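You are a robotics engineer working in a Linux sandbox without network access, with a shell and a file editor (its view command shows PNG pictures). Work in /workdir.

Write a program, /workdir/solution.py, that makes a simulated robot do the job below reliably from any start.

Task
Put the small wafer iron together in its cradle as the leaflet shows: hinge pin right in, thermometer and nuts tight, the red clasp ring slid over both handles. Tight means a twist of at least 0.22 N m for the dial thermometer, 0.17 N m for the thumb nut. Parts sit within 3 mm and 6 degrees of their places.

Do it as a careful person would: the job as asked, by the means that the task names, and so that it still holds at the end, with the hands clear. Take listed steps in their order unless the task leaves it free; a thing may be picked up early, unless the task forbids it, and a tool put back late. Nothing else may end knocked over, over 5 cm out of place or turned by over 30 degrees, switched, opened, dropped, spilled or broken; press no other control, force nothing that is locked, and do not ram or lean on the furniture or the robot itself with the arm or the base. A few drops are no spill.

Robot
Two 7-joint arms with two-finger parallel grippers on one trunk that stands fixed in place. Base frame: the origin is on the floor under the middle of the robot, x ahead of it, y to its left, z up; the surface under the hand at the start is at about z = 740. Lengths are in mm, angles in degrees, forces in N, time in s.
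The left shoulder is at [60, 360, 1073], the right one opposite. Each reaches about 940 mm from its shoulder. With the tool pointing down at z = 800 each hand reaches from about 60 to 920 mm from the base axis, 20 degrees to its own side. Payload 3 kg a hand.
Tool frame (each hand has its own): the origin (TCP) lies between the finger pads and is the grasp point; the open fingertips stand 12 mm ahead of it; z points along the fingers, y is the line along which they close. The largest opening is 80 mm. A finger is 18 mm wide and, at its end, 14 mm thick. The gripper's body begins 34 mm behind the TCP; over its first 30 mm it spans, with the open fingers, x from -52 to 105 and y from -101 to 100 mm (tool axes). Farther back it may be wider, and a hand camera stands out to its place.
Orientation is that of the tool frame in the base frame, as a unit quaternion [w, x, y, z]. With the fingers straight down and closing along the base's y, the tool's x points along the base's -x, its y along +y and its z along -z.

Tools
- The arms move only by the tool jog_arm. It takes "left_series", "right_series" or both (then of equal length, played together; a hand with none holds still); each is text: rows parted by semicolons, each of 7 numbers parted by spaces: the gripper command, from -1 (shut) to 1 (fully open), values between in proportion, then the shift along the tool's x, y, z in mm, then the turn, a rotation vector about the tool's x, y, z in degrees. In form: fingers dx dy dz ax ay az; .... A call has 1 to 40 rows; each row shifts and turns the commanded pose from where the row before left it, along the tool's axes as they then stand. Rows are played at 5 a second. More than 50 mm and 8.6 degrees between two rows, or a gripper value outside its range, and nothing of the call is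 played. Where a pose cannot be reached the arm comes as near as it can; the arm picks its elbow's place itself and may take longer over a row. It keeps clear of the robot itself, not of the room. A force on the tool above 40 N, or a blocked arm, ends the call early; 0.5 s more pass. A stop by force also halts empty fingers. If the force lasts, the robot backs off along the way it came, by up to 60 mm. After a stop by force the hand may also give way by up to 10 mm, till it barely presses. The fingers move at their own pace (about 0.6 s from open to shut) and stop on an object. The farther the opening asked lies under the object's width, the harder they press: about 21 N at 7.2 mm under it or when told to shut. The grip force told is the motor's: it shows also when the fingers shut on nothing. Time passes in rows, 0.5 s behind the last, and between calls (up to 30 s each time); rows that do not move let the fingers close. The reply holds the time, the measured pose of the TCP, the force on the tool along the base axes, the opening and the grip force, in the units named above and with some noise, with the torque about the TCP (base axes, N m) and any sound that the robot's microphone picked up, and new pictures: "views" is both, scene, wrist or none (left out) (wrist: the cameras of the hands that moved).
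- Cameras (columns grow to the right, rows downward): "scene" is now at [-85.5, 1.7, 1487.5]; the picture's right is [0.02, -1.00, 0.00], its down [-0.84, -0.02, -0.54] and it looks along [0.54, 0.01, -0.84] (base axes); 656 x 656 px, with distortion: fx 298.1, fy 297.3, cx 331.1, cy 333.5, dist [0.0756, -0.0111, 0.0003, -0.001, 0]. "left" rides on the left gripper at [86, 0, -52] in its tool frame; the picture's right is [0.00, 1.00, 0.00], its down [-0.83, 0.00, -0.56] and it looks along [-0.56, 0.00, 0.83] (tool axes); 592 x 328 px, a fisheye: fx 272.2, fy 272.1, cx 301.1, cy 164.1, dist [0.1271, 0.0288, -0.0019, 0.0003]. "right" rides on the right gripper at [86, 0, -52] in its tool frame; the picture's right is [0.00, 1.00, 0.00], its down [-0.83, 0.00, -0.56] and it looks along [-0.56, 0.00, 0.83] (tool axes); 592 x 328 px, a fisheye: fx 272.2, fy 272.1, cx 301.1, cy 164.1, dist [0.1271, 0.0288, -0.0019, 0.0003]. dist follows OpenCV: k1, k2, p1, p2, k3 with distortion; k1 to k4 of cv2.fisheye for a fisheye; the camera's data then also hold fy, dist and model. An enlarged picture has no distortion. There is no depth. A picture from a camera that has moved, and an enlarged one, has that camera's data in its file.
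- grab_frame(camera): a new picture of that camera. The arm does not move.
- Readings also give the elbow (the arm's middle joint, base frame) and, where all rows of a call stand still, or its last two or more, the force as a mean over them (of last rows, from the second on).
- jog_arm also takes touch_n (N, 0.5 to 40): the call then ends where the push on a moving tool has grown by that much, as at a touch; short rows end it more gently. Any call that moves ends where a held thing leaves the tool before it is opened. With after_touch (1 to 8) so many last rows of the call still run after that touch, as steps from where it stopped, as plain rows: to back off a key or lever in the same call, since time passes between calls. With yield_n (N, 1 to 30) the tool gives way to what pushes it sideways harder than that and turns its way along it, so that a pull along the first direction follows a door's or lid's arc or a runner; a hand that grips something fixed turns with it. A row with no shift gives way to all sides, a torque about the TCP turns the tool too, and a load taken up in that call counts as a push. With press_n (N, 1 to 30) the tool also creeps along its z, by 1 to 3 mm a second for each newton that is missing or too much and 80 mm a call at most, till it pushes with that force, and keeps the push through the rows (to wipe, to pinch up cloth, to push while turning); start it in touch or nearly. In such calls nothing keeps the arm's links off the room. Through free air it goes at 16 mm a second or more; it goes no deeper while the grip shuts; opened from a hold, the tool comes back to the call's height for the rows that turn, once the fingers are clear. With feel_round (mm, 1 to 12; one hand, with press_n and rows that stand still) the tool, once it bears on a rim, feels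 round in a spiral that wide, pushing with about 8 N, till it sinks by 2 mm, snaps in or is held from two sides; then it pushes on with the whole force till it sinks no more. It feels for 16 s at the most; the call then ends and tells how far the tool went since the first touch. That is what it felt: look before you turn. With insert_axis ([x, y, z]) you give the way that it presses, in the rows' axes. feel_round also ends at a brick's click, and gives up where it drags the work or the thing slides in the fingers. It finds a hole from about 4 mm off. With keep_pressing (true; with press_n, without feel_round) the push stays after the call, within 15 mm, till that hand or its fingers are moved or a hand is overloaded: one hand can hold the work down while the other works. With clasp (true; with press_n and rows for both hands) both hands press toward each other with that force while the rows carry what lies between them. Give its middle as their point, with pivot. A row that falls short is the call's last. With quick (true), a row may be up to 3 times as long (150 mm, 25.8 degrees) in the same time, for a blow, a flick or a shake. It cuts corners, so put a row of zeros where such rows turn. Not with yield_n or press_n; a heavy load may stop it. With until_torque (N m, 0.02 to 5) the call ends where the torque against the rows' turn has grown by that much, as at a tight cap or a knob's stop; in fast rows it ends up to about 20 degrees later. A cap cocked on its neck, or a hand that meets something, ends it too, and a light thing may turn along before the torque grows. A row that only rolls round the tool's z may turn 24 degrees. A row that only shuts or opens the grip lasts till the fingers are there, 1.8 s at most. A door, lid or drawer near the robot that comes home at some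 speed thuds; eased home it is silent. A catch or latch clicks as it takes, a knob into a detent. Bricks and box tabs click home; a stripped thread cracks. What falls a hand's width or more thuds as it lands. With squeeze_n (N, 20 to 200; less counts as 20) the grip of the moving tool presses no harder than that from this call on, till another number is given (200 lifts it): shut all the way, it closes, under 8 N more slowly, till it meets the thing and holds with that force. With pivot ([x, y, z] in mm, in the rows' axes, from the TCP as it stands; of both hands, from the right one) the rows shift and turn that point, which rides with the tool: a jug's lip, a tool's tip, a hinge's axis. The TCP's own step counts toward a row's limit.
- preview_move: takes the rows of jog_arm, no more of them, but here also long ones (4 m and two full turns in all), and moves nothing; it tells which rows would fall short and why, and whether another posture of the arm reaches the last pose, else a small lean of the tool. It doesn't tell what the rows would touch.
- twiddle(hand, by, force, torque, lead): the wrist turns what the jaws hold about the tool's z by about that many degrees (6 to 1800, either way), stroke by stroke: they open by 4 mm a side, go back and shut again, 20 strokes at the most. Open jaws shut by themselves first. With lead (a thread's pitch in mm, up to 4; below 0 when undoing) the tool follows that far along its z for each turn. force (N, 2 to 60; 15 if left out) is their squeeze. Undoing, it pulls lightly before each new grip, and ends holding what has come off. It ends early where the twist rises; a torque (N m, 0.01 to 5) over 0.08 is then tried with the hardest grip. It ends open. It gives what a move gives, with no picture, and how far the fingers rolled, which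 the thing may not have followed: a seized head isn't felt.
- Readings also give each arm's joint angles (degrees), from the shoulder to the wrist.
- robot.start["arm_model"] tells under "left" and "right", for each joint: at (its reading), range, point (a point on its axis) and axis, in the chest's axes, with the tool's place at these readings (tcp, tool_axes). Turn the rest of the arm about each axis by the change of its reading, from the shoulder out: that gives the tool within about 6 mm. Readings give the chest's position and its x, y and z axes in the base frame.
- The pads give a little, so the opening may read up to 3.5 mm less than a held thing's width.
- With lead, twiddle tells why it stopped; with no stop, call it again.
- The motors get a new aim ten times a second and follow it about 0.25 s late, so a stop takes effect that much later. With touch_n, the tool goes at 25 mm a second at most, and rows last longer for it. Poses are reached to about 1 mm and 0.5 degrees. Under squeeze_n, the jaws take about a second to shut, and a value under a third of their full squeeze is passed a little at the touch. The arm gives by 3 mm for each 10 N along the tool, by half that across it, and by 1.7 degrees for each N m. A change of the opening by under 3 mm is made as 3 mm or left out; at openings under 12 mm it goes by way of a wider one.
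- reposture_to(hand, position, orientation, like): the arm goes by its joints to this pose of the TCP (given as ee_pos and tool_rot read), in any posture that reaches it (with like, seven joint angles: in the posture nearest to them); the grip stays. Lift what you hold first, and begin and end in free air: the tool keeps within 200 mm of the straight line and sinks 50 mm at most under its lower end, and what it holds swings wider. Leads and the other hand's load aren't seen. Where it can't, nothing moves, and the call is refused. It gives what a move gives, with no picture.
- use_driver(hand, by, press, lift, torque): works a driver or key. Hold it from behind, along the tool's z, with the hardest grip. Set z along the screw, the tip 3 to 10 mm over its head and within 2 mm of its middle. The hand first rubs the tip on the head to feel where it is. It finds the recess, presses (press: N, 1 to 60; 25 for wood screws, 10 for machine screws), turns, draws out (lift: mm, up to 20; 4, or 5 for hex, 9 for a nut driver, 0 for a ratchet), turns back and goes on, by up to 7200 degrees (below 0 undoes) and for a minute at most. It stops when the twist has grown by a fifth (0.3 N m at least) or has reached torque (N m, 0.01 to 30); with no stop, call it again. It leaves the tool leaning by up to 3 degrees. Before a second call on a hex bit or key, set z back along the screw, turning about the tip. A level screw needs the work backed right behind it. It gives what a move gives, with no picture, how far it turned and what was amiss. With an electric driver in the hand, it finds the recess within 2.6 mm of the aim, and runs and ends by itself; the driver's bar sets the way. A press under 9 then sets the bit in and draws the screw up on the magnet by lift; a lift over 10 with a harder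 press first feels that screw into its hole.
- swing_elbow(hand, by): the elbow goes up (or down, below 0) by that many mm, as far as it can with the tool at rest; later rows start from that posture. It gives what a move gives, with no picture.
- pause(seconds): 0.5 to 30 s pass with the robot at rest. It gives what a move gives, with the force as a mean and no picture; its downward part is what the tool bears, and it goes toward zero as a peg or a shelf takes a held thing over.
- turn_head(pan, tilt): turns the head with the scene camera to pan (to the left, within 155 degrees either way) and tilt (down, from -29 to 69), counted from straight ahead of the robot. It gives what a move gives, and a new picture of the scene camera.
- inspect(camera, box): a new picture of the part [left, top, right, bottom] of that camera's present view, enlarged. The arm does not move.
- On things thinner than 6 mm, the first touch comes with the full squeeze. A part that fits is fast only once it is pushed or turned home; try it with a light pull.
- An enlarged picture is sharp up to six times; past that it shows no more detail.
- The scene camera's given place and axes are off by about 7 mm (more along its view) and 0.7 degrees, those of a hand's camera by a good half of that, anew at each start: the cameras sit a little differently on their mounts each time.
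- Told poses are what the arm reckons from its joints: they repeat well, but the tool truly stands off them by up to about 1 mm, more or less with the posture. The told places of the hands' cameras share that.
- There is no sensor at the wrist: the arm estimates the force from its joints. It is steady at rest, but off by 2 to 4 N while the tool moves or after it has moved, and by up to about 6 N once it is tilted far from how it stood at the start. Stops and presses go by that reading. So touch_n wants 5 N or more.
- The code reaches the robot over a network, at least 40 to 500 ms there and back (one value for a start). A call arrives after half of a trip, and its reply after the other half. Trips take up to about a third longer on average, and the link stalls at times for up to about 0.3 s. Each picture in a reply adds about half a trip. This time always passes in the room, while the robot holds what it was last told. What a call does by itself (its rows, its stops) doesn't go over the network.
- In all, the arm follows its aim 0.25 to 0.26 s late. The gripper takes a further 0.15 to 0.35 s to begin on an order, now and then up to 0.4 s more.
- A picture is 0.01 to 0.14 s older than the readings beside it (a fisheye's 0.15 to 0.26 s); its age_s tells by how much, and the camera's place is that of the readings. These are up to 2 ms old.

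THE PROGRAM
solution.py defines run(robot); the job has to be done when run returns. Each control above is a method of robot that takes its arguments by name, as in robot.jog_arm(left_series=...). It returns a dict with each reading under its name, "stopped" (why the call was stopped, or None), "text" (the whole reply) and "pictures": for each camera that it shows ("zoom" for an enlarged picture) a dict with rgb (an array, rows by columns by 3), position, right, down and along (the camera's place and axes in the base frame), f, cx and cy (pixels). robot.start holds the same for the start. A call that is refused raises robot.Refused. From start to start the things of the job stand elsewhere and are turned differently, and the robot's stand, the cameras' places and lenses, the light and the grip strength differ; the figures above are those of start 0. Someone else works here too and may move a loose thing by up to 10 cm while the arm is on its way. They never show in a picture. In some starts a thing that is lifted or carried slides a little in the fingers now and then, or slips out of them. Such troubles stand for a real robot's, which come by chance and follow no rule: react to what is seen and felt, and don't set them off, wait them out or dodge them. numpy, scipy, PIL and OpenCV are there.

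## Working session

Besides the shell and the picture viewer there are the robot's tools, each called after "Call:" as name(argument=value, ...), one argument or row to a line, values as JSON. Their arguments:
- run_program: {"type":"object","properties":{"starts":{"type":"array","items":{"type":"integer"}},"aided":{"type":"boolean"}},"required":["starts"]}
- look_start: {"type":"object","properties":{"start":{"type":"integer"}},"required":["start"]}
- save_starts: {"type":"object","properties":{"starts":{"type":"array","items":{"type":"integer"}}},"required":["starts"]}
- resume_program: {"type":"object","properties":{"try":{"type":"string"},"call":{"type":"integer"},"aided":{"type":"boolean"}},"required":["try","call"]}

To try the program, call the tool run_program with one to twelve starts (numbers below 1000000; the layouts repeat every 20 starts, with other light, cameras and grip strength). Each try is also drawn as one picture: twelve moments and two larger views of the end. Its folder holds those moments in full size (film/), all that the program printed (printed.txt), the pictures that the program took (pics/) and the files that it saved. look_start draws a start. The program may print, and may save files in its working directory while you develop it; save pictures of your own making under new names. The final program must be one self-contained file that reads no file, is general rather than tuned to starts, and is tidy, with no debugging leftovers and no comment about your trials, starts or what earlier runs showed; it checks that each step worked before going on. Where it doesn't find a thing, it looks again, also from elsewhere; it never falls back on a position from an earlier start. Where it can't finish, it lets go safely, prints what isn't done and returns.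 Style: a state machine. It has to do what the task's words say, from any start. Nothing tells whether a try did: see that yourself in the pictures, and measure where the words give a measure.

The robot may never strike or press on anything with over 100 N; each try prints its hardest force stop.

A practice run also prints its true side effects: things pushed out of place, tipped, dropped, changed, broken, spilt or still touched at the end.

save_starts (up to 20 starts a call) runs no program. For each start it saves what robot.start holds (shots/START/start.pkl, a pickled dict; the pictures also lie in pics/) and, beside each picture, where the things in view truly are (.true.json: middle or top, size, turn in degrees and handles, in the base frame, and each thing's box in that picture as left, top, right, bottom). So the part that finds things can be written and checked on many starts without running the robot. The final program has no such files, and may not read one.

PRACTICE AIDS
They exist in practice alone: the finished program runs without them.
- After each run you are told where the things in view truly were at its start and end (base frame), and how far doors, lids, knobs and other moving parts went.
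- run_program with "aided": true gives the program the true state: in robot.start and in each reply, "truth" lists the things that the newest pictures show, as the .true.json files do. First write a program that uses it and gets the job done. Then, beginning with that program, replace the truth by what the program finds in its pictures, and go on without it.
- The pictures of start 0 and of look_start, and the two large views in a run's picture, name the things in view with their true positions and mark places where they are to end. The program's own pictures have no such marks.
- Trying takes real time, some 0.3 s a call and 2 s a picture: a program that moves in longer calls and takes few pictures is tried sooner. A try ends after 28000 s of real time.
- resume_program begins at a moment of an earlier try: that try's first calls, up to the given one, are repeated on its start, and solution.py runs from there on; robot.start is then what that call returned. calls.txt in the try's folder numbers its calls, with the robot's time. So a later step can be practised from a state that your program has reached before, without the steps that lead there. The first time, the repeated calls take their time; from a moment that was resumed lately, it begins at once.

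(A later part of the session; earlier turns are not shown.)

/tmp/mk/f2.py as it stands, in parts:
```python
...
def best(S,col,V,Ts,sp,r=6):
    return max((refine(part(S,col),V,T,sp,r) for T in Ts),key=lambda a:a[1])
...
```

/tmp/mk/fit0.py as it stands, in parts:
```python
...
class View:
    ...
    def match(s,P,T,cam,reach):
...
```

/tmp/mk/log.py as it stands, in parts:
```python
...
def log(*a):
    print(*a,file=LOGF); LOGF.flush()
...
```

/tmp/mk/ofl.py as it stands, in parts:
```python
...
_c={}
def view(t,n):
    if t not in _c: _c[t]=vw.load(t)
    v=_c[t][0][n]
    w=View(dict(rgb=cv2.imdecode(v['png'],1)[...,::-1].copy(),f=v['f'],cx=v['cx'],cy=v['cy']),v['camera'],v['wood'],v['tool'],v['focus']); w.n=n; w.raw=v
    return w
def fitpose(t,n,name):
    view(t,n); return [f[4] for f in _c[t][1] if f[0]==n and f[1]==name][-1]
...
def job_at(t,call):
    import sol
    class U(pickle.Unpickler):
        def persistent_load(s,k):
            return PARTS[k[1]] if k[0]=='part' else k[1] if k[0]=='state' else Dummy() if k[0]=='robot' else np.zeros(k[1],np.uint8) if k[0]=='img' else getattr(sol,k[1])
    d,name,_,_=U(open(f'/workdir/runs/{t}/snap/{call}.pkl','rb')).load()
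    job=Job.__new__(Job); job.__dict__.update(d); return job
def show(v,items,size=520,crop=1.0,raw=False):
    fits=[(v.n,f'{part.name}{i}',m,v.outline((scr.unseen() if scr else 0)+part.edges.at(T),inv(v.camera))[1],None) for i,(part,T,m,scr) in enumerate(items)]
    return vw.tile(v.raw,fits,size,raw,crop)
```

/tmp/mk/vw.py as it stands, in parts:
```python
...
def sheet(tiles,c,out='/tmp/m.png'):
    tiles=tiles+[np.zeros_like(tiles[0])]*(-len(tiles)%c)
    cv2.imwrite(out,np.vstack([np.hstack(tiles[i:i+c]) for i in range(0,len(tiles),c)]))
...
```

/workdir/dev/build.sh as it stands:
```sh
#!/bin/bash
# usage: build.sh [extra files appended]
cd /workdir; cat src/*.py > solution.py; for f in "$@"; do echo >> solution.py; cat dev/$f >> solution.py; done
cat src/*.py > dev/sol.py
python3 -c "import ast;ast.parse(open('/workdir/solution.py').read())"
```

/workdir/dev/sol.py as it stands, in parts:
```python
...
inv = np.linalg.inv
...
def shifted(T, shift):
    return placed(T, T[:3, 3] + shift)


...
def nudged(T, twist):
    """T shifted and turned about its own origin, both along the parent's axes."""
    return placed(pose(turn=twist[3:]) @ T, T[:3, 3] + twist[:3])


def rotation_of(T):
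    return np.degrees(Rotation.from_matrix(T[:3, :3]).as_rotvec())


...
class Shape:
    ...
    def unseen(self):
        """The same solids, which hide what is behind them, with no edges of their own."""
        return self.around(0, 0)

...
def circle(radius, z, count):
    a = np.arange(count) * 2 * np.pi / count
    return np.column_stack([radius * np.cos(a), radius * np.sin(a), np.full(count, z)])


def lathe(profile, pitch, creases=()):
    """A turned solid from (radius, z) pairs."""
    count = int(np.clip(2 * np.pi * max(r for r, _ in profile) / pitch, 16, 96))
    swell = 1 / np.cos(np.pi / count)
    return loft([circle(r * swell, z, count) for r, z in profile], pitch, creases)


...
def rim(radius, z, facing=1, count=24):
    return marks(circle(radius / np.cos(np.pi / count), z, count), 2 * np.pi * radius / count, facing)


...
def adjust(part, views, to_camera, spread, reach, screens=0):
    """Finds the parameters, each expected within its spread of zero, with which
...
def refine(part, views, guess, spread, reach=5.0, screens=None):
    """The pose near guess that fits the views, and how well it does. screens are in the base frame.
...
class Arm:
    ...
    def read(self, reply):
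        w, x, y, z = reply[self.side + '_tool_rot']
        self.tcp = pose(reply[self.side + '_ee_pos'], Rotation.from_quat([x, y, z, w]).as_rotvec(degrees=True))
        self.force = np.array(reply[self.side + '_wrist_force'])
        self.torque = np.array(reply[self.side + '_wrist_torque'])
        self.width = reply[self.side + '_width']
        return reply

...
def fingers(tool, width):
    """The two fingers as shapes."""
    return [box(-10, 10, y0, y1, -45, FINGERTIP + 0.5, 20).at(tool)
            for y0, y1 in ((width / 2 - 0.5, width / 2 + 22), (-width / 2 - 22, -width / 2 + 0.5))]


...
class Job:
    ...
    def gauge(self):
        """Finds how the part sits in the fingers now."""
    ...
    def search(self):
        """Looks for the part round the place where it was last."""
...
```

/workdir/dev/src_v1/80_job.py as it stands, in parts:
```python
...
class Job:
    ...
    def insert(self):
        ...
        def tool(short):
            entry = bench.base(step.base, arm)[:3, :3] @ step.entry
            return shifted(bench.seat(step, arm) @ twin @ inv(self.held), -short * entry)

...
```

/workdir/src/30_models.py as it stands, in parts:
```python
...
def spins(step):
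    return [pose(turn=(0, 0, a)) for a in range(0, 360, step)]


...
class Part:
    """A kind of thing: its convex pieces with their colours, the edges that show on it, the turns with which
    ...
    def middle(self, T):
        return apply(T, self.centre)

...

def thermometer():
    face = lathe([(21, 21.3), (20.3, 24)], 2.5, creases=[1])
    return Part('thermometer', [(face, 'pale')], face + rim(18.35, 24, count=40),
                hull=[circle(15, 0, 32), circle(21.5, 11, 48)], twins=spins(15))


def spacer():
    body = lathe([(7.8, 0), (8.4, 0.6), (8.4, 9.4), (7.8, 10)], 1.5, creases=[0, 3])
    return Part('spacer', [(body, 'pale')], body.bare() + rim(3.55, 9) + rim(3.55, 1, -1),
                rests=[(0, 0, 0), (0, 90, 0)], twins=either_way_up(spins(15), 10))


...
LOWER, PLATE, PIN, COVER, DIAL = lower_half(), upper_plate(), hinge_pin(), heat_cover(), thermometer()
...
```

View /tmp/m.png

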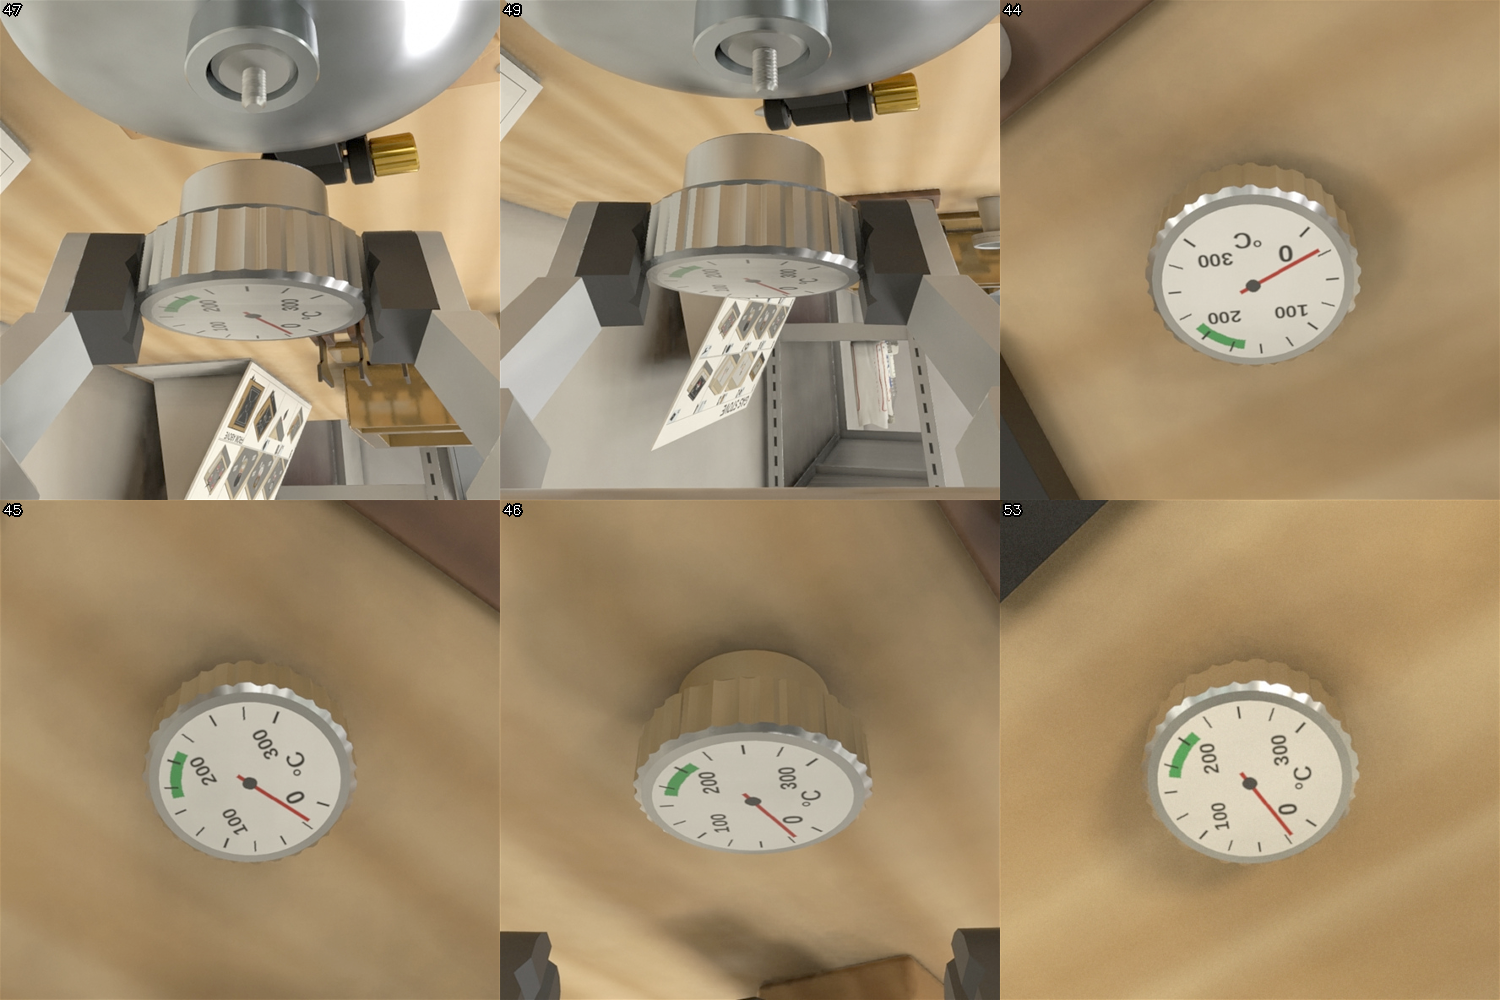

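```bash
cd /workdir; cat > dev/c7.py <<'EOF'
# gauge regression for the dial with variants of its model
import sys; sys.path.insert(0,'/workdir/dev')
from ofl import *
import ofl,glob,os,sol,copy,re
face=lathe([(21, 21.3), (20.3, 24)], 2.5, creases=[1]); r=rim(18.35, 24, count=40)
def variant(rb,zb,rs,z0=0):
    body=lathe([(rb,zb),(rb,21.3)],2.5); stem=lathe([(rs,z0),(rs,zb)],2.5)
    return face+r+body+stem
E0=DIAL.edges
Vs=[E0]+[variant(*eval(a)) for a in sys.argv[1:]]
tiles=[]
for t in sorted(os.path.basename(p) for p in glob.glob('runs/0[23][90]_start*')):
    L=open(f'runs/{t}/log.txt').read()
    m=re.search(r'== carry thermometer \(call (\d+)\)\n[^\n]*\n +gauge thermometer \[(\d+)\]',L)
    if not m: continue
    try: j=job_at(t,int(m[1]))
    except Exception as e: continue
    v=view(t,int(m[2])); h0=j.held; j.arm.tcp=v.tool; j.arm.look=lambda *a:v; out=t
    for E in Vs:
        DIAL.edges=E; j.held=h0; ms=[]
        a0=sol.adjust
        def adj(*a,**k):
            x,q=a0(*a,**k); ms.append(q); return x,q
        sol.adjust=adj
        try: j.gauge()
        except Trouble: pass
        sol.adjust=a0
        out+=f' | {max(ms):.2f} {(DIAL.middle(j.held)-DIAL.middle(h0)).round(1)} {rotation_of(j.held@inv(h0))[1]:.1f}'
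    tiles.append(show(v,[(DIAL,v.tool@j.held,max(ms),sum(fingers(v.tool,j.arm.width)))],380,0.8))
    print(out); del ofl._c[t]
vw.sheet(tiles[-8:],4)
EOF
python3 dev/c7.py "(21.5,11,15)" "(21.5,11,14)"
```

```text
029_start40 | 0.58 [-0.2  0.3  0.8] 1.2 | 0.54 [-0.1  0.3  0.7] 1.5 | 0.51 [-0.5  0.3  0.8] 1.8
029_start41 | 0.56 [-0.2  0.5  0.9] 1.5 | 0.55 [-0.1  0.5  0.8] 1.6 | 0.49 [-0.4  0.5  0.9] 1.7
029_start43 | 0.53 [-0.3  0.3  0.5] 1.6 | 0.56 [-0.2  0.4  0.5] 1.7 | 0.48 [-0.5  0.4  0.6] 1.7
029_start48 | 0.50 [-0.2  0.1  0.5] 1.3 | 0.53 [0.  0.1 0.4] 1.4 | 0.45 [-0.2  0.1  0.4] 1.4
029_start49 | 0.70 [-0.   0.3  0.7] -0.0 | 0.62 [ 1.7  0.6 -1. ] 2.8 | 0.57 [-0.6  0.   0.3] 2.2
029_start50 | 0.62 [-3.1  0.3  2.2] 0.7 | 0.57 [-3.   0.2  2.1] 0.7 | 0.58 [-3.   0.3  2.1] 0.7
030_start52 | 0.71 [-0.1  0.3  0.8] 0.1 | 0.65 [-0.2  0.3  0.8] 0.1 | 0.59 [-0.1  0.3  0.8] 0.1
030_start53 | 0.60 [ 0.  -0.3  0.4] 0.2 | 0.57 [-0.1 -0.3  0.4] 0.2 | 0.50 [ 0.  -0.3  0.4] 0.2
030_start54 | 0.70 [-0.  -0.   0.7] 0.1 | 0.57 [-0.2 -0.   0.5] 1.9 | 0.52 [-0.5 -0.1  0.6] 1.9
030_start55 | 0.61 [-0.3  0.2  1. ] 1.8 | 0.60 [-0.1  0.2  1. ] 1.8 | 0.55 [-0.2  0.2  1. ] 1.8
030_start56 | 0.68 [-0.2  0.7  0.9] -0.5 | 0.57 [-0.1  0.6  0.5] 1.4 | 0.52 [-0.4  0.6  0.6] 1.5
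030_start57 | 0.59 [-0.1  0.4  0.6] 1.0 | 0.59 [0.  0.4 0.5] 1.2 | 0.53 [-0.4  0.4  0.6] 1.6
030_start58 | 0.68 [ 0.   0.4 -0.1] 0.1 | 0.63 [-0.1  0.3 -0.1] 0.0 | 0.57 [ 0.1  0.3 -0.2] 0.2
030_start59 | 0.73 [0.1 0.1 0.7] 0.1 | 0.60 [-0.1  0.2  0.6] 1.5 | 0.53 [-0.2  0.1  0.6] 1.5
030_start67 | 0.55 [-0.2 -0.2  0.6] 1.0 | 0.56 [-0.2 -0.3  0.6] 1.0 | 0.49 [-0.3 -0.3  0.6] 1.1
030_start70 | 0.72 [-0.6  0.1 -6.7] 10.1 | 0.58 [-0.5  0.4  0.7] 2.9 | 0.60 [-1.   0.3 -6.5] 10.2
```

View /tmp/m.png

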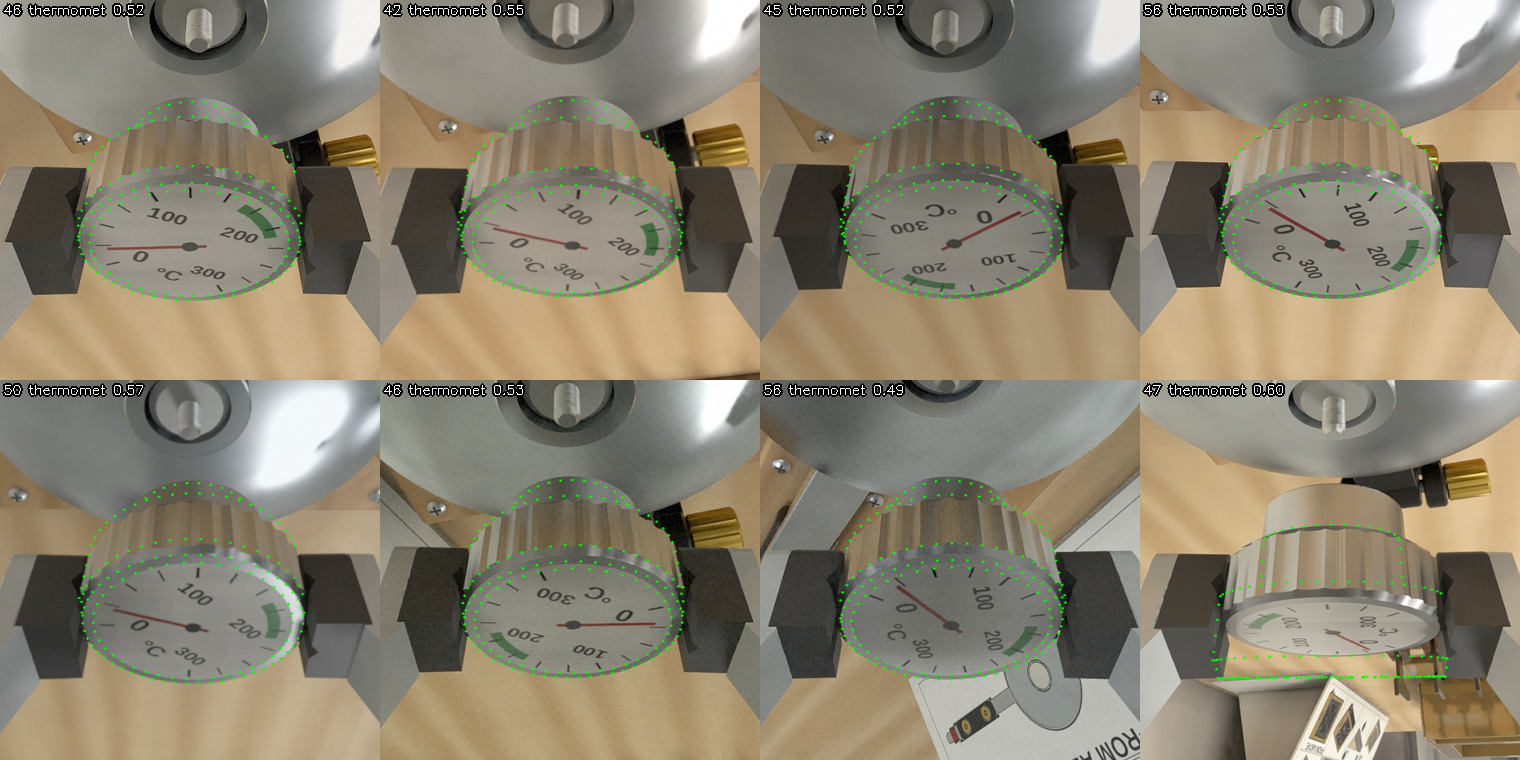

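```bash
cd /workdir; python3 dev/c7.py "(21.3,9,15)" "(21.3,10,15)" "(21.3,8,15)" "(21.3,9,15.5)" | cut -c1-12,42- 
```

```text
029_start40  0.56 [-0.   0.4  0.7] 1.2 | 0.55 [0.  0.4 0.7] 1.1 | 0.59 [-0.1  0.4  1.1] -0.3 | 0.56 [-0.4  0.4  0.9] 1.3
029_start41  0.53 [-0.1  0.5  0.9] 1.4 | 0.54 [-0.   0.5  0.9] 1.4 | 0.53 [-0.   0.5  0.9] 1.4 | 0.53 [-0.4  0.4  1. ] 1.6
029_start43  0.55 [-0.1  0.4  0.5] 1.3 | 0.53 [-0.1  0.4  0.5] 1.3 | 0.56 [-0.   0.4  0.7] -0.2 | 0.51 [-0.5  0.3  0.6] 1.6
029_start48  0.50 [0.1 0.1 0.3] 1.3 | 0.50 [0.1 0.1 0.3] 1.3 | 0.49 [0.1 0.  0.4] 1.3 | 0.47 [-0.4  0.1  0.5] 1.4
029_start49 | 0.63 [-0.1  0.3  0.7] -0.0 | 0.63 [-0.1  0.3  0.7] -0.0 | 0.62 [-0.1  0.3  0.7] -0.1 | 0.57 [-0.3  0.2  0.7] -0.2
029_start50  0.51 [-0.2  0.2  0.5] 1.8 | 0.53 [-0.2  0.2  0.5] 1.7 | 0.50 [-0.2  0.2  0.4] 1.7 | 0.52 [-0.4  0.3  0.6] 1.7
030_start52  0.66 [-0.3  0.3  0.9] 0.0 | 0.65 [-0.2  0.3  0.8] 0.1 | 0.65 [-0.2  0.3  0.8] 0.1 | 0.62 [-0.3  0.3  0.9] 0.0
030_start53  0.57 [-0.2 -0.3  0.4] 0.2 | 0.57 [-0.1 -0.3  0.4] 0.2 | 0.58 [-0.2 -0.3  0.4] 0.2 | 0.52 [-0.6 -0.2  0.3] 2.0
030_start54  0.62 [-0.2 -0.   0.8] 0.0 | 0.54 [-0.2  0.1  0.5] 1.6 | 0.63 [-0.2 -0.   0.8] 0.1 | 0.58 [-0.2 -0.   0.8] 0.0
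030_start55  0.57 [-0.   0.2  0.9] 1.8 | 0.57 [-0.   0.2  0.9] 1.8 | 0.57 [-0.   0.2  0.9] 1.8 | 0.54 [-0.3  0.1  1. ] 1.8
030_start56 | 0.64 [0.1 0.7 0.7] -0.4 | 0.63 [-0.2  0.7  0.9] -0.5 | 0.64 [0.1 0.7 0.7] -0.5 | 0.53 [-0.3  0.6  0.5] 1.4
030_start57  0.67 [0.2 0.5 0.6] -0.3 | 0.67 [0.2 0.5 0.6] -0.3 | 0.66 [0.1 0.5 0.7] -0.4 | 0.56 [-0.3  0.4  0.6] 1.3
030_start58  0.61 [-0.   0.4 -0.1] 0.1 | 0.62 [-0.1  0.4 -0.1] 0.1 | 0.61 [-0.   0.4 -0.2] 0.1 | 0.56 [ 0.   0.4 -0.2] 0.1
030_start59 67 [-0.   0.1  0.8] 0.0 | 0.65 [-0.   0.1  0.8] 0.0 | 0.67 [-0.1  0.1  0.8] -0.0 | 0.61 [0.  0.1 0.8] 0.1
030_start67  0.54 [-0.1 -0.2  0.5] 1.1 | 0.55 [-0.1 -0.2  0.5] 1.1 | 0.55 [-0.1 -0.2  0.5] 1.1 | 0.54 [-0.4 -0.2  0.6] 1.1
030_start70 | 0.59 [-1.   0.4 -6.5] 10.2 | 0.59 [-0.9  0.4 -6.6] 10.2 | 0.58 [-0.9  0.3 -6.6] 10.2 | 0.56 [-0.7  0.3  0.8] 2.7
```

```bash
cd /workdir; cat > dev/c8.py <<'EOF'
import sys; sys.path.insert(0,'/workdir/dev')
from ofl import *
import ofl,glob,os,sol,copy,re
data=[];meas=[]
for t in sorted(os.path.basename(p) for p in glob.glob('runs/0[23][90]_start*')):
    L=open(f'runs/{t}/log.txt').read()
    m=re.search(r'== carry thermometer \(call (\d+)\)\n[^\n]*\n +gauge thermometer \[(\d+)\]',L)
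    if not m: continue
    try: j=job_at(t,int(m[1]))
    except Exception as e: continue
    data.append((view(t,int(m[2])),j.held,j.arm.mount,j.arm.width))
    m=re.search(r'best thermometer \[(\d+), (\d+)\]',L)
    if len(meas)<6: meas.append(([view(t,int(n)) for n in m.groups()],fitpose(t,int(m[1]),'thermometer')))
    del ofl._c[t]
def model(p):
    r1,z1,r2,r3,z3,rb,zb,rs,z0=p
    return lathe([(r1,z1),(r2,24)],2.5,creases=[1])+rim(r3,z3,count=40)+lathe([(rb,zb),(rb,z1)],2.5)+lathe([(rs,z0),(rs,zb)],2.5)
def score(p,v=False):
    DIAL.edges=model(p); s=[]
    for w,h,mount,width in data:
        h=shifted(h,(0,0,0.6))
        x,q=adjust(DIAL,[w],lambda x,_:inv(mount)@nudged(h,x),[0.7,0.5,1.5,0.5,0.7,1],1.5,sum(fingers(inv(h),width)).unseen()); s.append(q)
        if v: print(x.round(1),round(q,2))
    s2=[refine(DIAL,vs,T,[2,2,2,1,1,1],1.5)[1] for vs,T in meas]
    return np.mean(s)+0.5*np.mean(s2),np.mean(s),np.mean(s2)
p=np.array([21,21.3,20.3,18.35,24,21.3,9,15,0.]); best=score(p); print(best)
for d in (1,0.5,0.25):
  for rep in range(2):
    for k in range(len(p)):
        for sg in (1,-1):
            q=p.copy(); q[k]+=sg*d; s=score(q)
            if s[0]>best[0]+0.001: p,best=q,s; break
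  print(d,p,best,flush=True)
score(p,True)
tiles=[show(w,[(DIAL,w.tool@shifted(h,(0,0,0.6)),0,sum(fingers(w.tool,width)))],500,0.7) for w,h,mount,width in data[-6:]]
vw.sheet(tiles,3)
EOF
python3 dev/c8.py
```

```text
(np.float64(0.963610331024074), np.float64(0.6089334377925146), np.float64(0.7093537864631188))
1 [19.   22.3  20.3  18.35 24.   20.3  11.   15.    0.  ] (np.float64(1.0403318464134723), np.float64(0.6628800619505208), np.float64(0.754903568925903))
0.5 [18.5  22.3  20.3  18.35 24.   19.8  11.5  15.    0.5 ] (np.float64(1.0707266242530242), np.float64(0.7095179001179472), np.float64(0.7224174482701539))
0.25 [18.75 22.55 20.3  18.35 24.25 20.05 11.5  15.25  0.5 ] (np.float64(1.100416683478089), np.float64(0.741533996796041), np.float64(0.7177653733640961))
[ 0.2  0.4  0.3  0.1 -0.1 -0. ] 0.76
[ 0.1  0.5  0.5  0.2 -0.1  0. ] 0.7
[-0.   0.4  0.2  0.1 -0.1 -0. ] 0.7
[ 0.1  0.1  0.  -0.  -0.2  0. ] 0.65
[-0.1  0.3  0.2 -0.1 -0.1  0.1] 0.8
[-0.1  0.4  0.4  0.  -0.3 -0. ] 0.81
[-0.2  0.3  0.3 -0.   0.   0. ] 0.76
[ 0.  -0.3 -0.2 -0.1  0.1 -0. ] 0.68
[-0.1 -0.   0.2 -0.  -0.   0. ] 0.73
[ 0.   0.3  0.7  0.1 -0.  -0. ] 0.75
[ 0.2  0.6  0.1  0.3 -0.3  0. ] 0.74
[ 0.2  0.4  0.1  0.1 -0.3  0. ] 0.81
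[-0.1  0.4 -0.6 -0.   0.1 -0. ] 0.75
[-0.1  0.1  0.3  0.   0.  -0. ] 0.78
[-0.1 -0.3  0.2 -0.  -0.2 -0. ] 0.67
[-0.3  0.5  0.7 -0.1  0.4  0.1] 0.79
```

View /tmp/m.png

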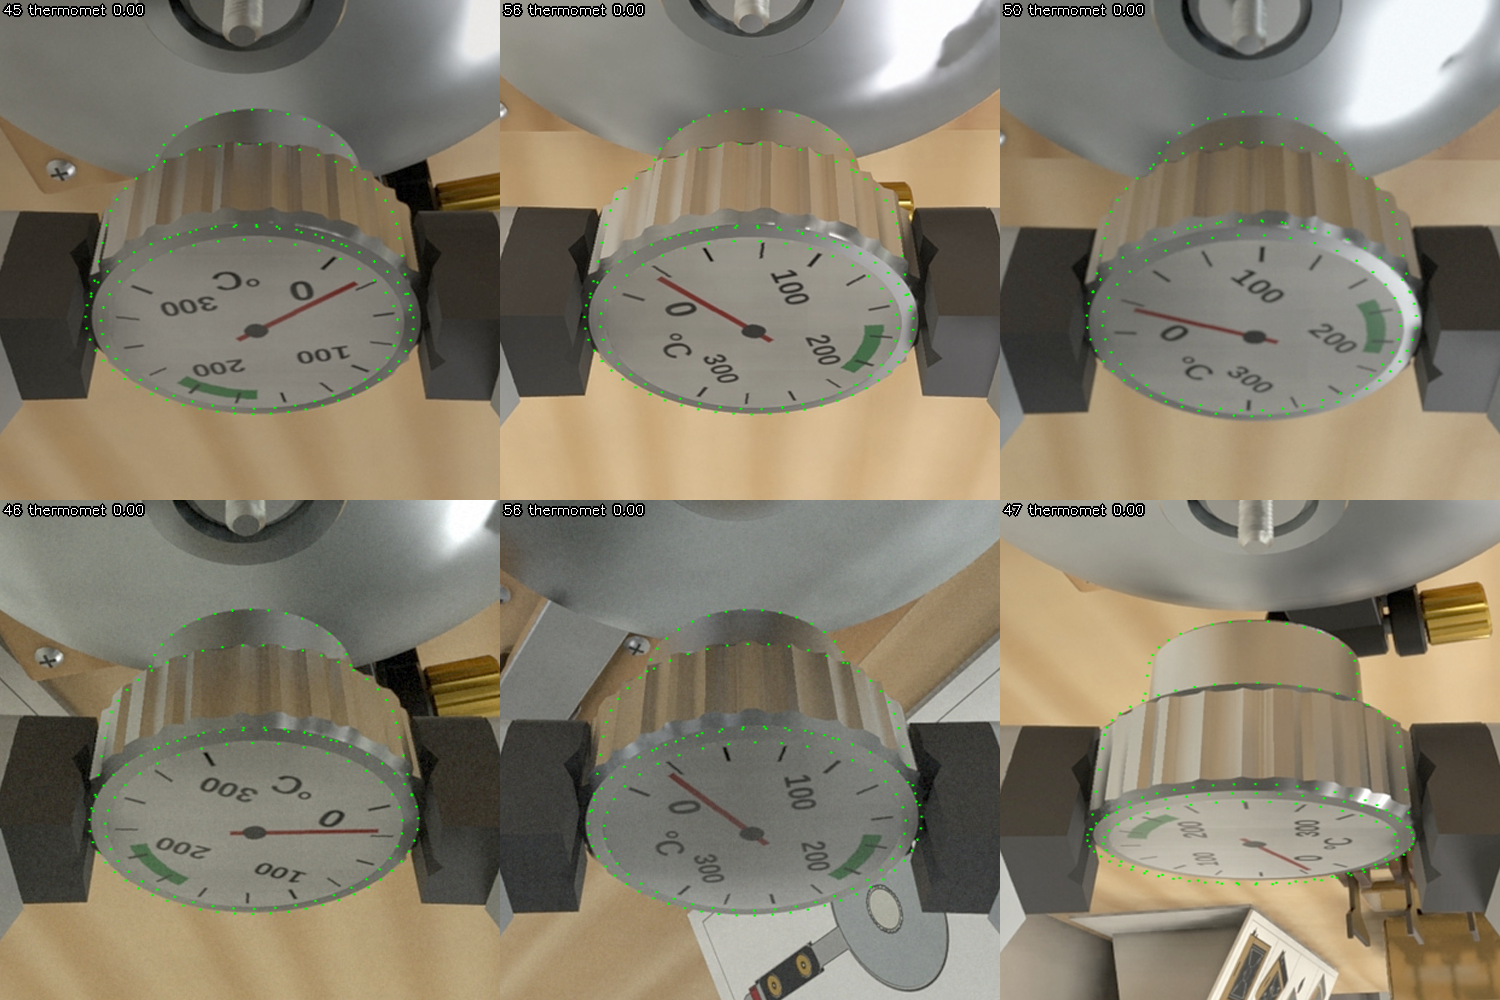

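```bash
cd /workdir; sed -i 's/    return lathe(\[(r1,z1),(r2,24)\].*/    return lathe([(rb,zb),(r1,z1),(r2,24)],2.5,creases=[2])+rim(r3,24,count=40)+lathe([(rs,z0),(rs,zb)],2.5)/; s/^p=np.array(.*\]); best/p=np.array([21,22.3,20.2,18.35,24,20.4,11.5,15.2,0.5]); best/; s/^for d in (1,0.5,0.25)/for d in (0.5,0.25)/' dev/c8.py; python3 dev/c8.py
```

```text
(np.float64(1.0702869070929704), np.float64(0.7138886065687771), np.float64(0.7127966010483865))
0.5 [21.5  22.3  20.2  18.35 24.   20.9  12.5  15.2   0.5 ] (np.float64(1.1395369031986942), np.float64(0.7678723383354753), np.float64(0.7433291297264377))
0.25 [21.5  22.3  20.2  18.35 24.   21.4  13.   15.2   0.5 ] (np.float64(1.1796279090072674), np.float64(0.7941080629277077), np.float64(0.7710396921591194))
[ 0.3  0.3  0.2  0.  -0.2 -0. ] 0.8
[ 0.3  0.5  0.3  0.1 -0.1  0. ] 0.74
[ 0.1  0.4  0.   0.1 -0.2  0. ] 0.75
[ 0.3  0.  -0.1 -0.1 -0.1 -0. ] 0.69
[ 0.2  0.4  0.  -0.1 -0.1  0.1] 0.87
[ 0.1  0.4  0.2 -0.  -0.3  0. ] 0.86
[ 0.   0.3  0.1  0.   0.  -0. ] 0.83
[ 0.2 -0.3 -0.3 -0.1  0.1 -0. ] 0.73
[ 0.2 -0.  -0.  -0.1  0.   0. ] 0.79
[ 0.2  0.3  0.5 -0.  -0.1  0. ] 0.79
[ 0.3  0.7 -0.1  0.2 -0.3  0. ] 0.8
[ 0.3  0.4 -0.1  0.1 -0.2  0. ] 0.84
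[ 0.1  0.3 -0.8 -0.   0.  -0. ] 0.81
[ 0.1  0.1  0.1 -0.  -0.   0. ] 0.82
[ 0.1 -0.3  0.  -0.1 -0.4 -0. ] 0.74
[-0.2  0.5  0.6 -0.1  0.3  0.1] 0.85
```

```bash
cd /workdir; python3 - <<'EOF'
p='src/30_models.py'; s=open(p).read()
old=s[s.index("def thermometer():"):s.index("def spacer():")]
new='''def thermometer():
    body = lathe([(21.4, 13), (21.5, 22.3), (20.2, 24)], 2.5, creases=[2]) + lathe([(15.2, 0.5), (15.2, 13)], 2.5)
    return Part('thermometer', [(lathe([(21, 21.3), (20.3, 24)], 2.5), 'pale')], body + rim(18.35, 24, count=40),
                hull=[circle(15, 0, 32)], twins=spins(15))


'''
open(p,'w').write(s.replace(old,new))
EOF
dev/build.sh log.py; python3 dev/c7.py | cut -c1-60 | paste - -
python3 - <<'EOF'
import re,glob,numpy as np,collections
G=collections.defaultdict(list);M=collections.defaultdict(list);C=collections.defaultdict(list);K=collections.defaultdict(list)
for f in sorted(glob.glob('/workdir/runs/029*/log.txt')+glob.glob('/workdir/runs/030*/log.txt')):
    st=None
    for l in open(f):
        if l.startswith('=='): st=l.split()[1]; part=' '.join(l.split()[2:-2])
        if m:=re.match(r' +gauge (.*?) \[(\d+)\] \[(.*?)\] \[(.*?)\] ([\d.]+)',l): G[m[1]].append((float(m[5]),f[14:25],m[2],m[3],m[4]))
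        if m:=re.match(r' +best (.*?) \[.*\] ([\d.]+) of',l): (M if st=='measure' else C)[m[1]].append(float(m[2]))
        if m:=re.match(r' +track (.*?) \[(\d+)\].*\] ([\d.]+) ',l): K[st,part].append(float(m[3]))
for k,v in G.items():
    print('gauge',k,np.percentile([x[0] for x in v],[0,10,50,90]).round(2))
    for x in v:
        if np.abs(np.array(x[3].split(),float)).max()>1.5 or np.abs(np.array(x[4].split(),float)).max()>3: print('     ',x)
for n,D in (('measure',M),('check',C),('track',K)):
    for k,v in D.items(): print(n,k,len(v),np.percentile(v,[0,10,50,90]).round(2))
EOF
```

```text
029_start40 | 0.81 [0.3 0.4 0.8] -0.3	029_start41 | 0.74 [0.3 0.5 0.9] -0.1
029_start43 | 0.74 [0.2 0.4 0.6] -0.3	029_start48 | 0.70 [0.3 0.  0.5] -0.2
029_start49 | 0.88 [0.2 0.3 0.6] -0.1	029_start50 | 0.86 [0.1 0.4 0.8] -0.4
030_start52 | 0.83 [0.  0.3 0.7] 0.0	030_start53 | 0.73 [ 0.2 -0.3  0.2] 0.1
030_start54 | 0.80 [ 0.2 -0.   0.6] 0.0	030_start55 | 0.80 [0.3 0.3 1.1] -0.1
030_start56 | 0.81 [0.3 0.7 0.5] -0.5	030_start57 | 0.85 [0.4 0.5 0.5] -0.4
030_start58 | 0.81 [ 0.1  0.3 -0.2] 0.1	030_start59 | 0.82 [0.2 0.1 0.7] -0.0
030_start67 | 0.74 [ 0.2 -0.3  0.7] -0.5	030_start70 | 0.86 [-0.2  0.5  1.2] 0.5
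gauge upper plate [0.7  0.74 0.77 0.81]
      (0.75, '029_start45', '21', ' 0.3 -0.2  2.9', '-0.   0.4  0.1')
gauge hinge pin [0.62 0.65 0.75 0.85]
      (0.69, '029_start45', '28', ' 0.9 -0.6  1.7', '-0.   5.2  0.5')
      (0.65, '029_start51', '38', '3.1 0.3 6.7', '0.  8.3 0.3')
gauge heat cover [0.72 0.73 0.75 0.78]
      (0.78, '029_start48', '47', '-0.2  0.   7.6', '-0.1  0.6  0. ')
      (0.75, '029_start49', '35', '-0.3 -0.1  1.6', '-0.3  0.4  0. ')
gauge thermometer [0.49 0.54 0.63 0.72]
      (0.63, '029_start50', '42', '-3.1  0.3  2.2', ' 0.1  0.7 -0.1')
      (0.61, '030_start70', '47', '-0.6  0.1 -6.7', ' 0.2 10.  -0.3')
      (0.73, '030_start70', '49', ' 3.1 -0.   7.7', '-0.2 14.3  0.4')
gauge spacer [0.78 0.88 0.92 0.96]
gauge handle grip [0.77 0.82 0.84 0.86]
      (0.87, '030_start54', '73', ' 0.1 -0.1  4. ', '-0.  -0.1  0.1')
gauge thumb nut [0.75 0.93 0.97 0.99]
      (0.75, '029_start40', '82', ' 1.6  0.5 -0.3', ' 0.2  6.3 -0.1')
      (0.97, '030_start70', '88', '0.2 0.4 2.3', ' 0.1 -0.1  0. ')
gauge clasp ring [0.84 0.87 0.89 0.92]
      (0.92, '030_start55', '101', '0.5 0.3 2. ', '0.  0.6 0.1')
      (0.88, '030_start56', '92', '0.8 0.6 3.3', '0.  1.3 0. ')
measure upper plate 26 [0.73 0.78 0.8  0.84]
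measure hinge pin 37 [0.22 0.34 0.84 0.87]
measure heat cover 20 [0.62 0.69 0.76 0.82]
measure thermometer 20 [0.74 0.81 0.86 0.87]
measure spacer 45 [0.33 0.77 0.8  0.85]
measure handle grip 18 [0.64 0.82 0.89 0.92]
measure thumb nut 31 [0.88 0.89 0.92 0.95]
measure clasp ring 21 [0.51 0.82 0.92 0.95]
check upper plate 25 [0.77 0.8  0.81 0.82]
check hinge pin 91 [0.18 0.76 0.87 0.94]
check heat cover 17 [0.67 0.72 0.79 0.84]
check thermometer 19 [0.38 0.46 0.77 0.83]
check spacer 29 [0.59 0.66 0.74 0.77]
check handle grip 14 [0.74 0.78 0.81 0.85]
check thumb nut 36 [0.17 0.68 0.89 0.93]
check clasp ring 20 [0.82 0.84 0.87 0.91]
track ('carry', 'upper plate') 20 [0.62 0.76 0.82 0.88]
track ('check', 'upper plate') 25 [0.5  0.53 0.64 0.71]
track ('carry', 'hinge pin') 23 [0.34 0.38 0.61 0.72]
track ('check', 'hinge pin') 91 [0.39 0.51 0.6  0.68]
track ('carry', 'heat cover') 17 [0.56 0.73 0.83 0.86]
track ('check', 'heat cover') 17 [0.54 0.59 0.71 0.76]
track ('carry', 'thermometer') 17 [0.55 0.59 0.69 0.77]
track ('check', 'thermometer') 19 [0.42 0.52 0.58 0.67]
track ('carry', 'spacer') 29 [0.72 0.76 0.84 0.9 ]
track ('check', 'spacer') 29 [0.67 0.71 0.8  0.93]
track ('carry', 'handle grip') 14 [0.62 0.63 0.68 0.72]
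track ('check', 'handle grip') 15 [0.4  0.47 0.48 0.65]
track ('carry', 'thumb nut') 30 [0.29 0.6  0.69 0.78]
track ('check', 'thumb nut') 36 [0.45 0.57 0.72 0.86]
track ('line_up', 'clasp ring') 52 [0.45 0.53 0.66 0.75]
track ('carry', 'clasp ring') 13 [0.54 0.63 0.76 0.8 ]
track ('check', 'clasp ring') 20 [0.45 0.59 0.69 0.81]
```

```bash
cd /workdir; python3 - <<'EOF'
import re,glob
for f in sorted(glob.glob('/workdir/runs/029*/log.txt')+glob.glob('/workdir/runs/030*/log.txt')):
    st=None
    for l in open(f):
        if l.startswith('=='): st=l.split()[1]; part=' '.join(l.split()[2:-2])
        if (m:=re.match(r' +best (.*?) (\[[\d, ]*\]).*\] ([\d.]+) of',l)) and float(m[3])<0.6: print(f[14:25],st,m[1],m[2],m[3],end=' ;; ')
        if (m:=re.match(r' +track (.*?) \[(\d+)\].*\] ([\d.]+) ',l)) and float(m[3])<0.47: print(f[14:25],'T',st,part,m[2],m[3],end=' ;; ')
EOF
```

```text
029_start40 T carry thumb nut 83 0.29 ;; 029_start40 T carry thumb nut 102 0.46 ;; 029_start41 check thermometer [44] 0.42 ;; 029_start41 measure spacer [63, 64] 0.33 ;; 029_start42 T check hinge pin 35 0.39 ;; 029_start42 check hinge pin [35] 0.57 ;; 029_start42 measure hinge pin [40, 41] 0.34 ;; 029_start42 measure hinge pin [46, 47] 0.33 ;; 029_start42 measure hinge pin [52, 53] 0.22 ;; 029_start43 T check hinge pin 45 0.42 ;; 029_start43 check thumb nut [73] 0.17 ;; 029_start45 check hinge pin [30] 0.3 ;; 029_start45 check hinge pin [31] 0.18 ;; 029_start45 check hinge pin [32] 0.36 ;; 029_start48 check thermometer [56] 0.47 ;; 029_start48 check thumb nut [86] 0.22 ;; 029_start48 check thumb nut [95] 0.37 ;; 029_start48 T line_up clasp ring 99 0.46 ;; 029_start48 measure clasp ring [106, 107] 0.51 ;; 029_start50 check thermometer [44] 0.38 ;; 029_start51 check hinge pin [40] 0.29 ;; 029_start51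 check hinge pin [41] 0.23 ;; 029_start51 check hinge pin [42] 0.32 ;; 029_start51 measure hinge pin [51, 52] 0.24 ;; 029_start51 measure hinge pin [61, 62] 0.39 ;; 029_start51 measure hinge pin [65, 66] 0.25 ;; 030_start53 T check thermometer 48 0.42 ;; 030_start54 T line_up clasp ring 95 0.45 ;; 030_start55 T check thumb nut 73 0.45 ;; 030_start56 T check hinge pin 48 0.46 ;; 030_start57 T carry hinge pin 33 0.37 ;; 030_start57 T carry hinge pin 35 0.34 ;; 030_start57 T carry hinge pin 41 0.34 ;; 030_start57 T carry hinge pin 43 0.41 ;; 030_start58 T check handle grip 82 0.4 ;; 030_start67 check spacer [66] 0.59 ;; 030_start70 T check clasp ring 100 0.45 ;; 
```

```bash
cd /workdir; grep -H -B3 "left the tool" runs/0[123]*/log.txt | grep -E "#|==" | sed -E 's/F \[[^]]*\] T \[[^]]*\]//; s/\(([a-z]*) hand\).*/LEFT/; s/runs\///; s/\/log.txt//' | tr -s ' ' | cut -c1-150
```

```text
010_start35- #38 t=76 jog_arm {'touch_n': 8} left [439. 269.5 765.5] F [-0.5 0.3 6.3] w 35.7 
010_start35-== insert upper plate (call 40)
010_start35: #41 t=81 jog_arm {} left [480.2 220.4 858.1] F [ 1.4 0.4 -1.2] w 0.0 stopped in row 6 LEFT
026_start22- #277 t=808 r n3 [ 573.8 -354. 786.8] err [-0.69 -0.29 0.33] [0.2 0.3 0.1] w 43.7 0.0 
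026_start22- #278 t=811 r n13 {'touch_n': 8} [ 574.9 -352.9 754.1] err [ 0.41 0.81 -0.37] [0.2 0.3 0.1] w 43.7 0.1 
026_start22- #279 t=813 r n1 [ 574.9 -353. 754.2] err [ 0.41 0.71 -0.27] [0.2 0.3 0.1] w 29.5 36.8 
026_start22: #280 t=814 r n7 [ 575.5 -353. 779.6] err [1.01 0.71 0.13] [0.3 0.2 0.1] w 0.0 28.6 stopped in row 7 LEFT
026_start23- #106 t=222 r n3 [ 555.1 -270. 795.5] err [ 0.18 0.15 -0.18] [0.1 0.5 0. ] w 57.1 0.0 
026_start23- #107 t=225 r n13 {'touch_n': 8} [ 554.8 -270.2 764.5] err [-0.12 -0.05 0.82] [0.1 0.5 0. ] w 57.1 0.1 
026_start23- #108 t=227 r n1 [ 554.7 -270.3 764.5] err [-0.22 -0.15 0.82] [0.1 0.5 0. ] w 42.3 27.6 
026_start23: #109 t=229 r n7 [ 555.1 -270.3 790.1] err [ 0.18 -0.15 1.42] [0.2 0.4 0.1] w 29.1 0.1 stopped in row 7 LEFT
026_start24- #122 t=237 l n1 [554.7 345.3 762.6] err [ 0.15 -0.67 -0.4 ] [ 0.2 0.2 -0. ] w 33.1 37.9 
026_start24- #123 t=239 l n7 [554.2 345.9 787.6] err [-0.35 -0.07 -0.4 ] [ 0.2 0.2 -0. ] w 33.1 38.7 
026_start24-== carry heat cover (call 123)
026_start24: #124 t=240 l n17 [554.4 337.6 859.7] err [ -5.57 278.3 -4.18] [ 0.1 0.2 28.8] w 0.0 29.4 stopped in row 4 LEFT
029_start40- #277 t=884 r n1 [595.2 -72.6 827.6] err [ 0.8 -0.52 0.57] [ 0.1 0.1 -0.1] w 21.6 27.0 
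029_start40- #278 t=886 r n7 [593.1 -68.7 850.3] err [-1.3 3.38 -1.73] [ 0.1 0.4 -0. ] w 21.6 27.1 
029_start40-== set_down thumb nut (call 278)
029_start40: #279 t=888 r n15 [505.2 -38.5 862.9] err [ 73.34 -31.34 82.23] [ 0.2 -0.1 19.8] w 0.0 20.8 stopped in row 7 LEFT
029_start48- #112 t=246 l n1 [578.1 508.2 762. ] err [-0.42 -0.9 -0.64] [0.1 0.1 0.2] w 32.5 25.0 
029_start48- #113 t=248 l n7 [578.5 508.7 787.1] err [-0.02 -0.4 -0.54] [0.1 0.1 0.2] w 32.5 25.2 
029_start48-== carry heat cover (call 113)
029_start48: #114 t=250 l n22 [578.2 482.3 860.9] err [ -9.55 383.06 -3.15] [ 0.2 0. 27.9] w 0.0 18.0 stopped in row 5 LEFT
029_start48- #315 t=1092 r n1 [ 378.1 -332.4 760.9] err [-0.85 -0.13 0.25] [-0.3 -0.2 -0.6] w 23.5 24.2 
029_start48- #316 t=1094 r n7 [ 378. -332.4 786.3] err [-0.95 -0.13 0.65] [-0.3 -0.2 -0.6] w 23.5 25.0 
029_start48-== carry clasp ring (call 316)
029_start48: #317 t=1098 r n20 [ 534.8 -103.9 823.6] err [ -6.21 -14.31 -3.03] [-0.4 -0.1 -5.5] w 0.0 19.7 stopped in row 18 LEFT
030_start54- #195 t=526 r n1 [ 704.9 -427.8 754.2] err [ 0.19 0.19 -0.3 ] [-0.1 0.2 0.1] w 29.7 37.1 
030_start54- #196 t=528 r n7 [ 704.4 -427.6 779.9] err [-0.31 0.39 0.4 ] [-0.1 0.4 -0. ] w 29.7 37.2 
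030_start54-== carry handle grip (call 196)
030_start54: #197 t=530 r n25 [ 704.4 -427.7 845.9] err [ 63.84 -302.8 -15.11] [ -0.4 0.2 -99.8] w 0.0 26.9 stopped in row 4 LEFT
030_start55- #245 t=813 r n1 [ 525.8 -366.3 758.2] err [ 0.48 0.82 -0.33] [-0.3 -0.2 -0.3] w 21.8 24.9 
030_start55- #246 t=815 r n7 [ 525.5 -366.5 783.1] err [ 0.18 0.62 -0.43] [-0.3 -0.2 -0.3] w 21.8 24.9 
030_start55-== carry thumb nut (call 246)
030_start55: #247 t=818 r n13 [ 619.8 -215.3 846.2] err [-21.85 -35.84 -15.17] [ 4.3 -2.2 6.2] w 0.0 19.9 stopped in row 10 LEFT
030_start55- #262 t=842 r n3 [ 571.7 -225.4 787.9] err [0. 0.49 0.31] [-0.1 0.2 0.1] w 35.8 0.2 
030_start55- #263 t=845 r n13 {'touch_n': 8} [ 577.9 -219.9 756.6] err [ 0.35 0.13 -0.08] [-0.2 0.1 0.1] w 35.8 0.1 
030_start55- #264 t=846 r n1 [ 577.7 -219.9 756.4] err [ 0.15 0.13 -0.28] [-0.2 0.1 0.1] w 22.1 24.7 
030_start55: #265 t=849 r n7 [ 577.1 -219.7 781.6] err [-0.45 0.33 -0.08] [-0.1 0.2 0.1] w 0.0 19.3 stopped in row 7 LEFT
030_start70- #65 t=132 l n3 [ 466.5 -171.1 795.2] err [-0.78 0.02 0.26] [-0. 0.2 0.5] w 28.5 0.0 
030_start70- #66 t=136 l n13 {'touch_n': 8} [ 468.3 -170.9 762.5] err [ 0.78 0.2 -0.45] [-0. 0.2 0.5] w 28.5 0.0 
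030_start70- #67 t=137 l n1 [ 468.3 -170.8 762.5] err [ 0.78 0.3 -0.45] [-0. 0.2 0.5] w 14.5 41.4 
030_start70: #68 t=139 l n7 [ 467.8 -170.8 786.9] err [ 0.28 0.3 -1.05] [-0. 0.2 0.5] w 0.0 27.2 stopped in row 7 LEFT
```

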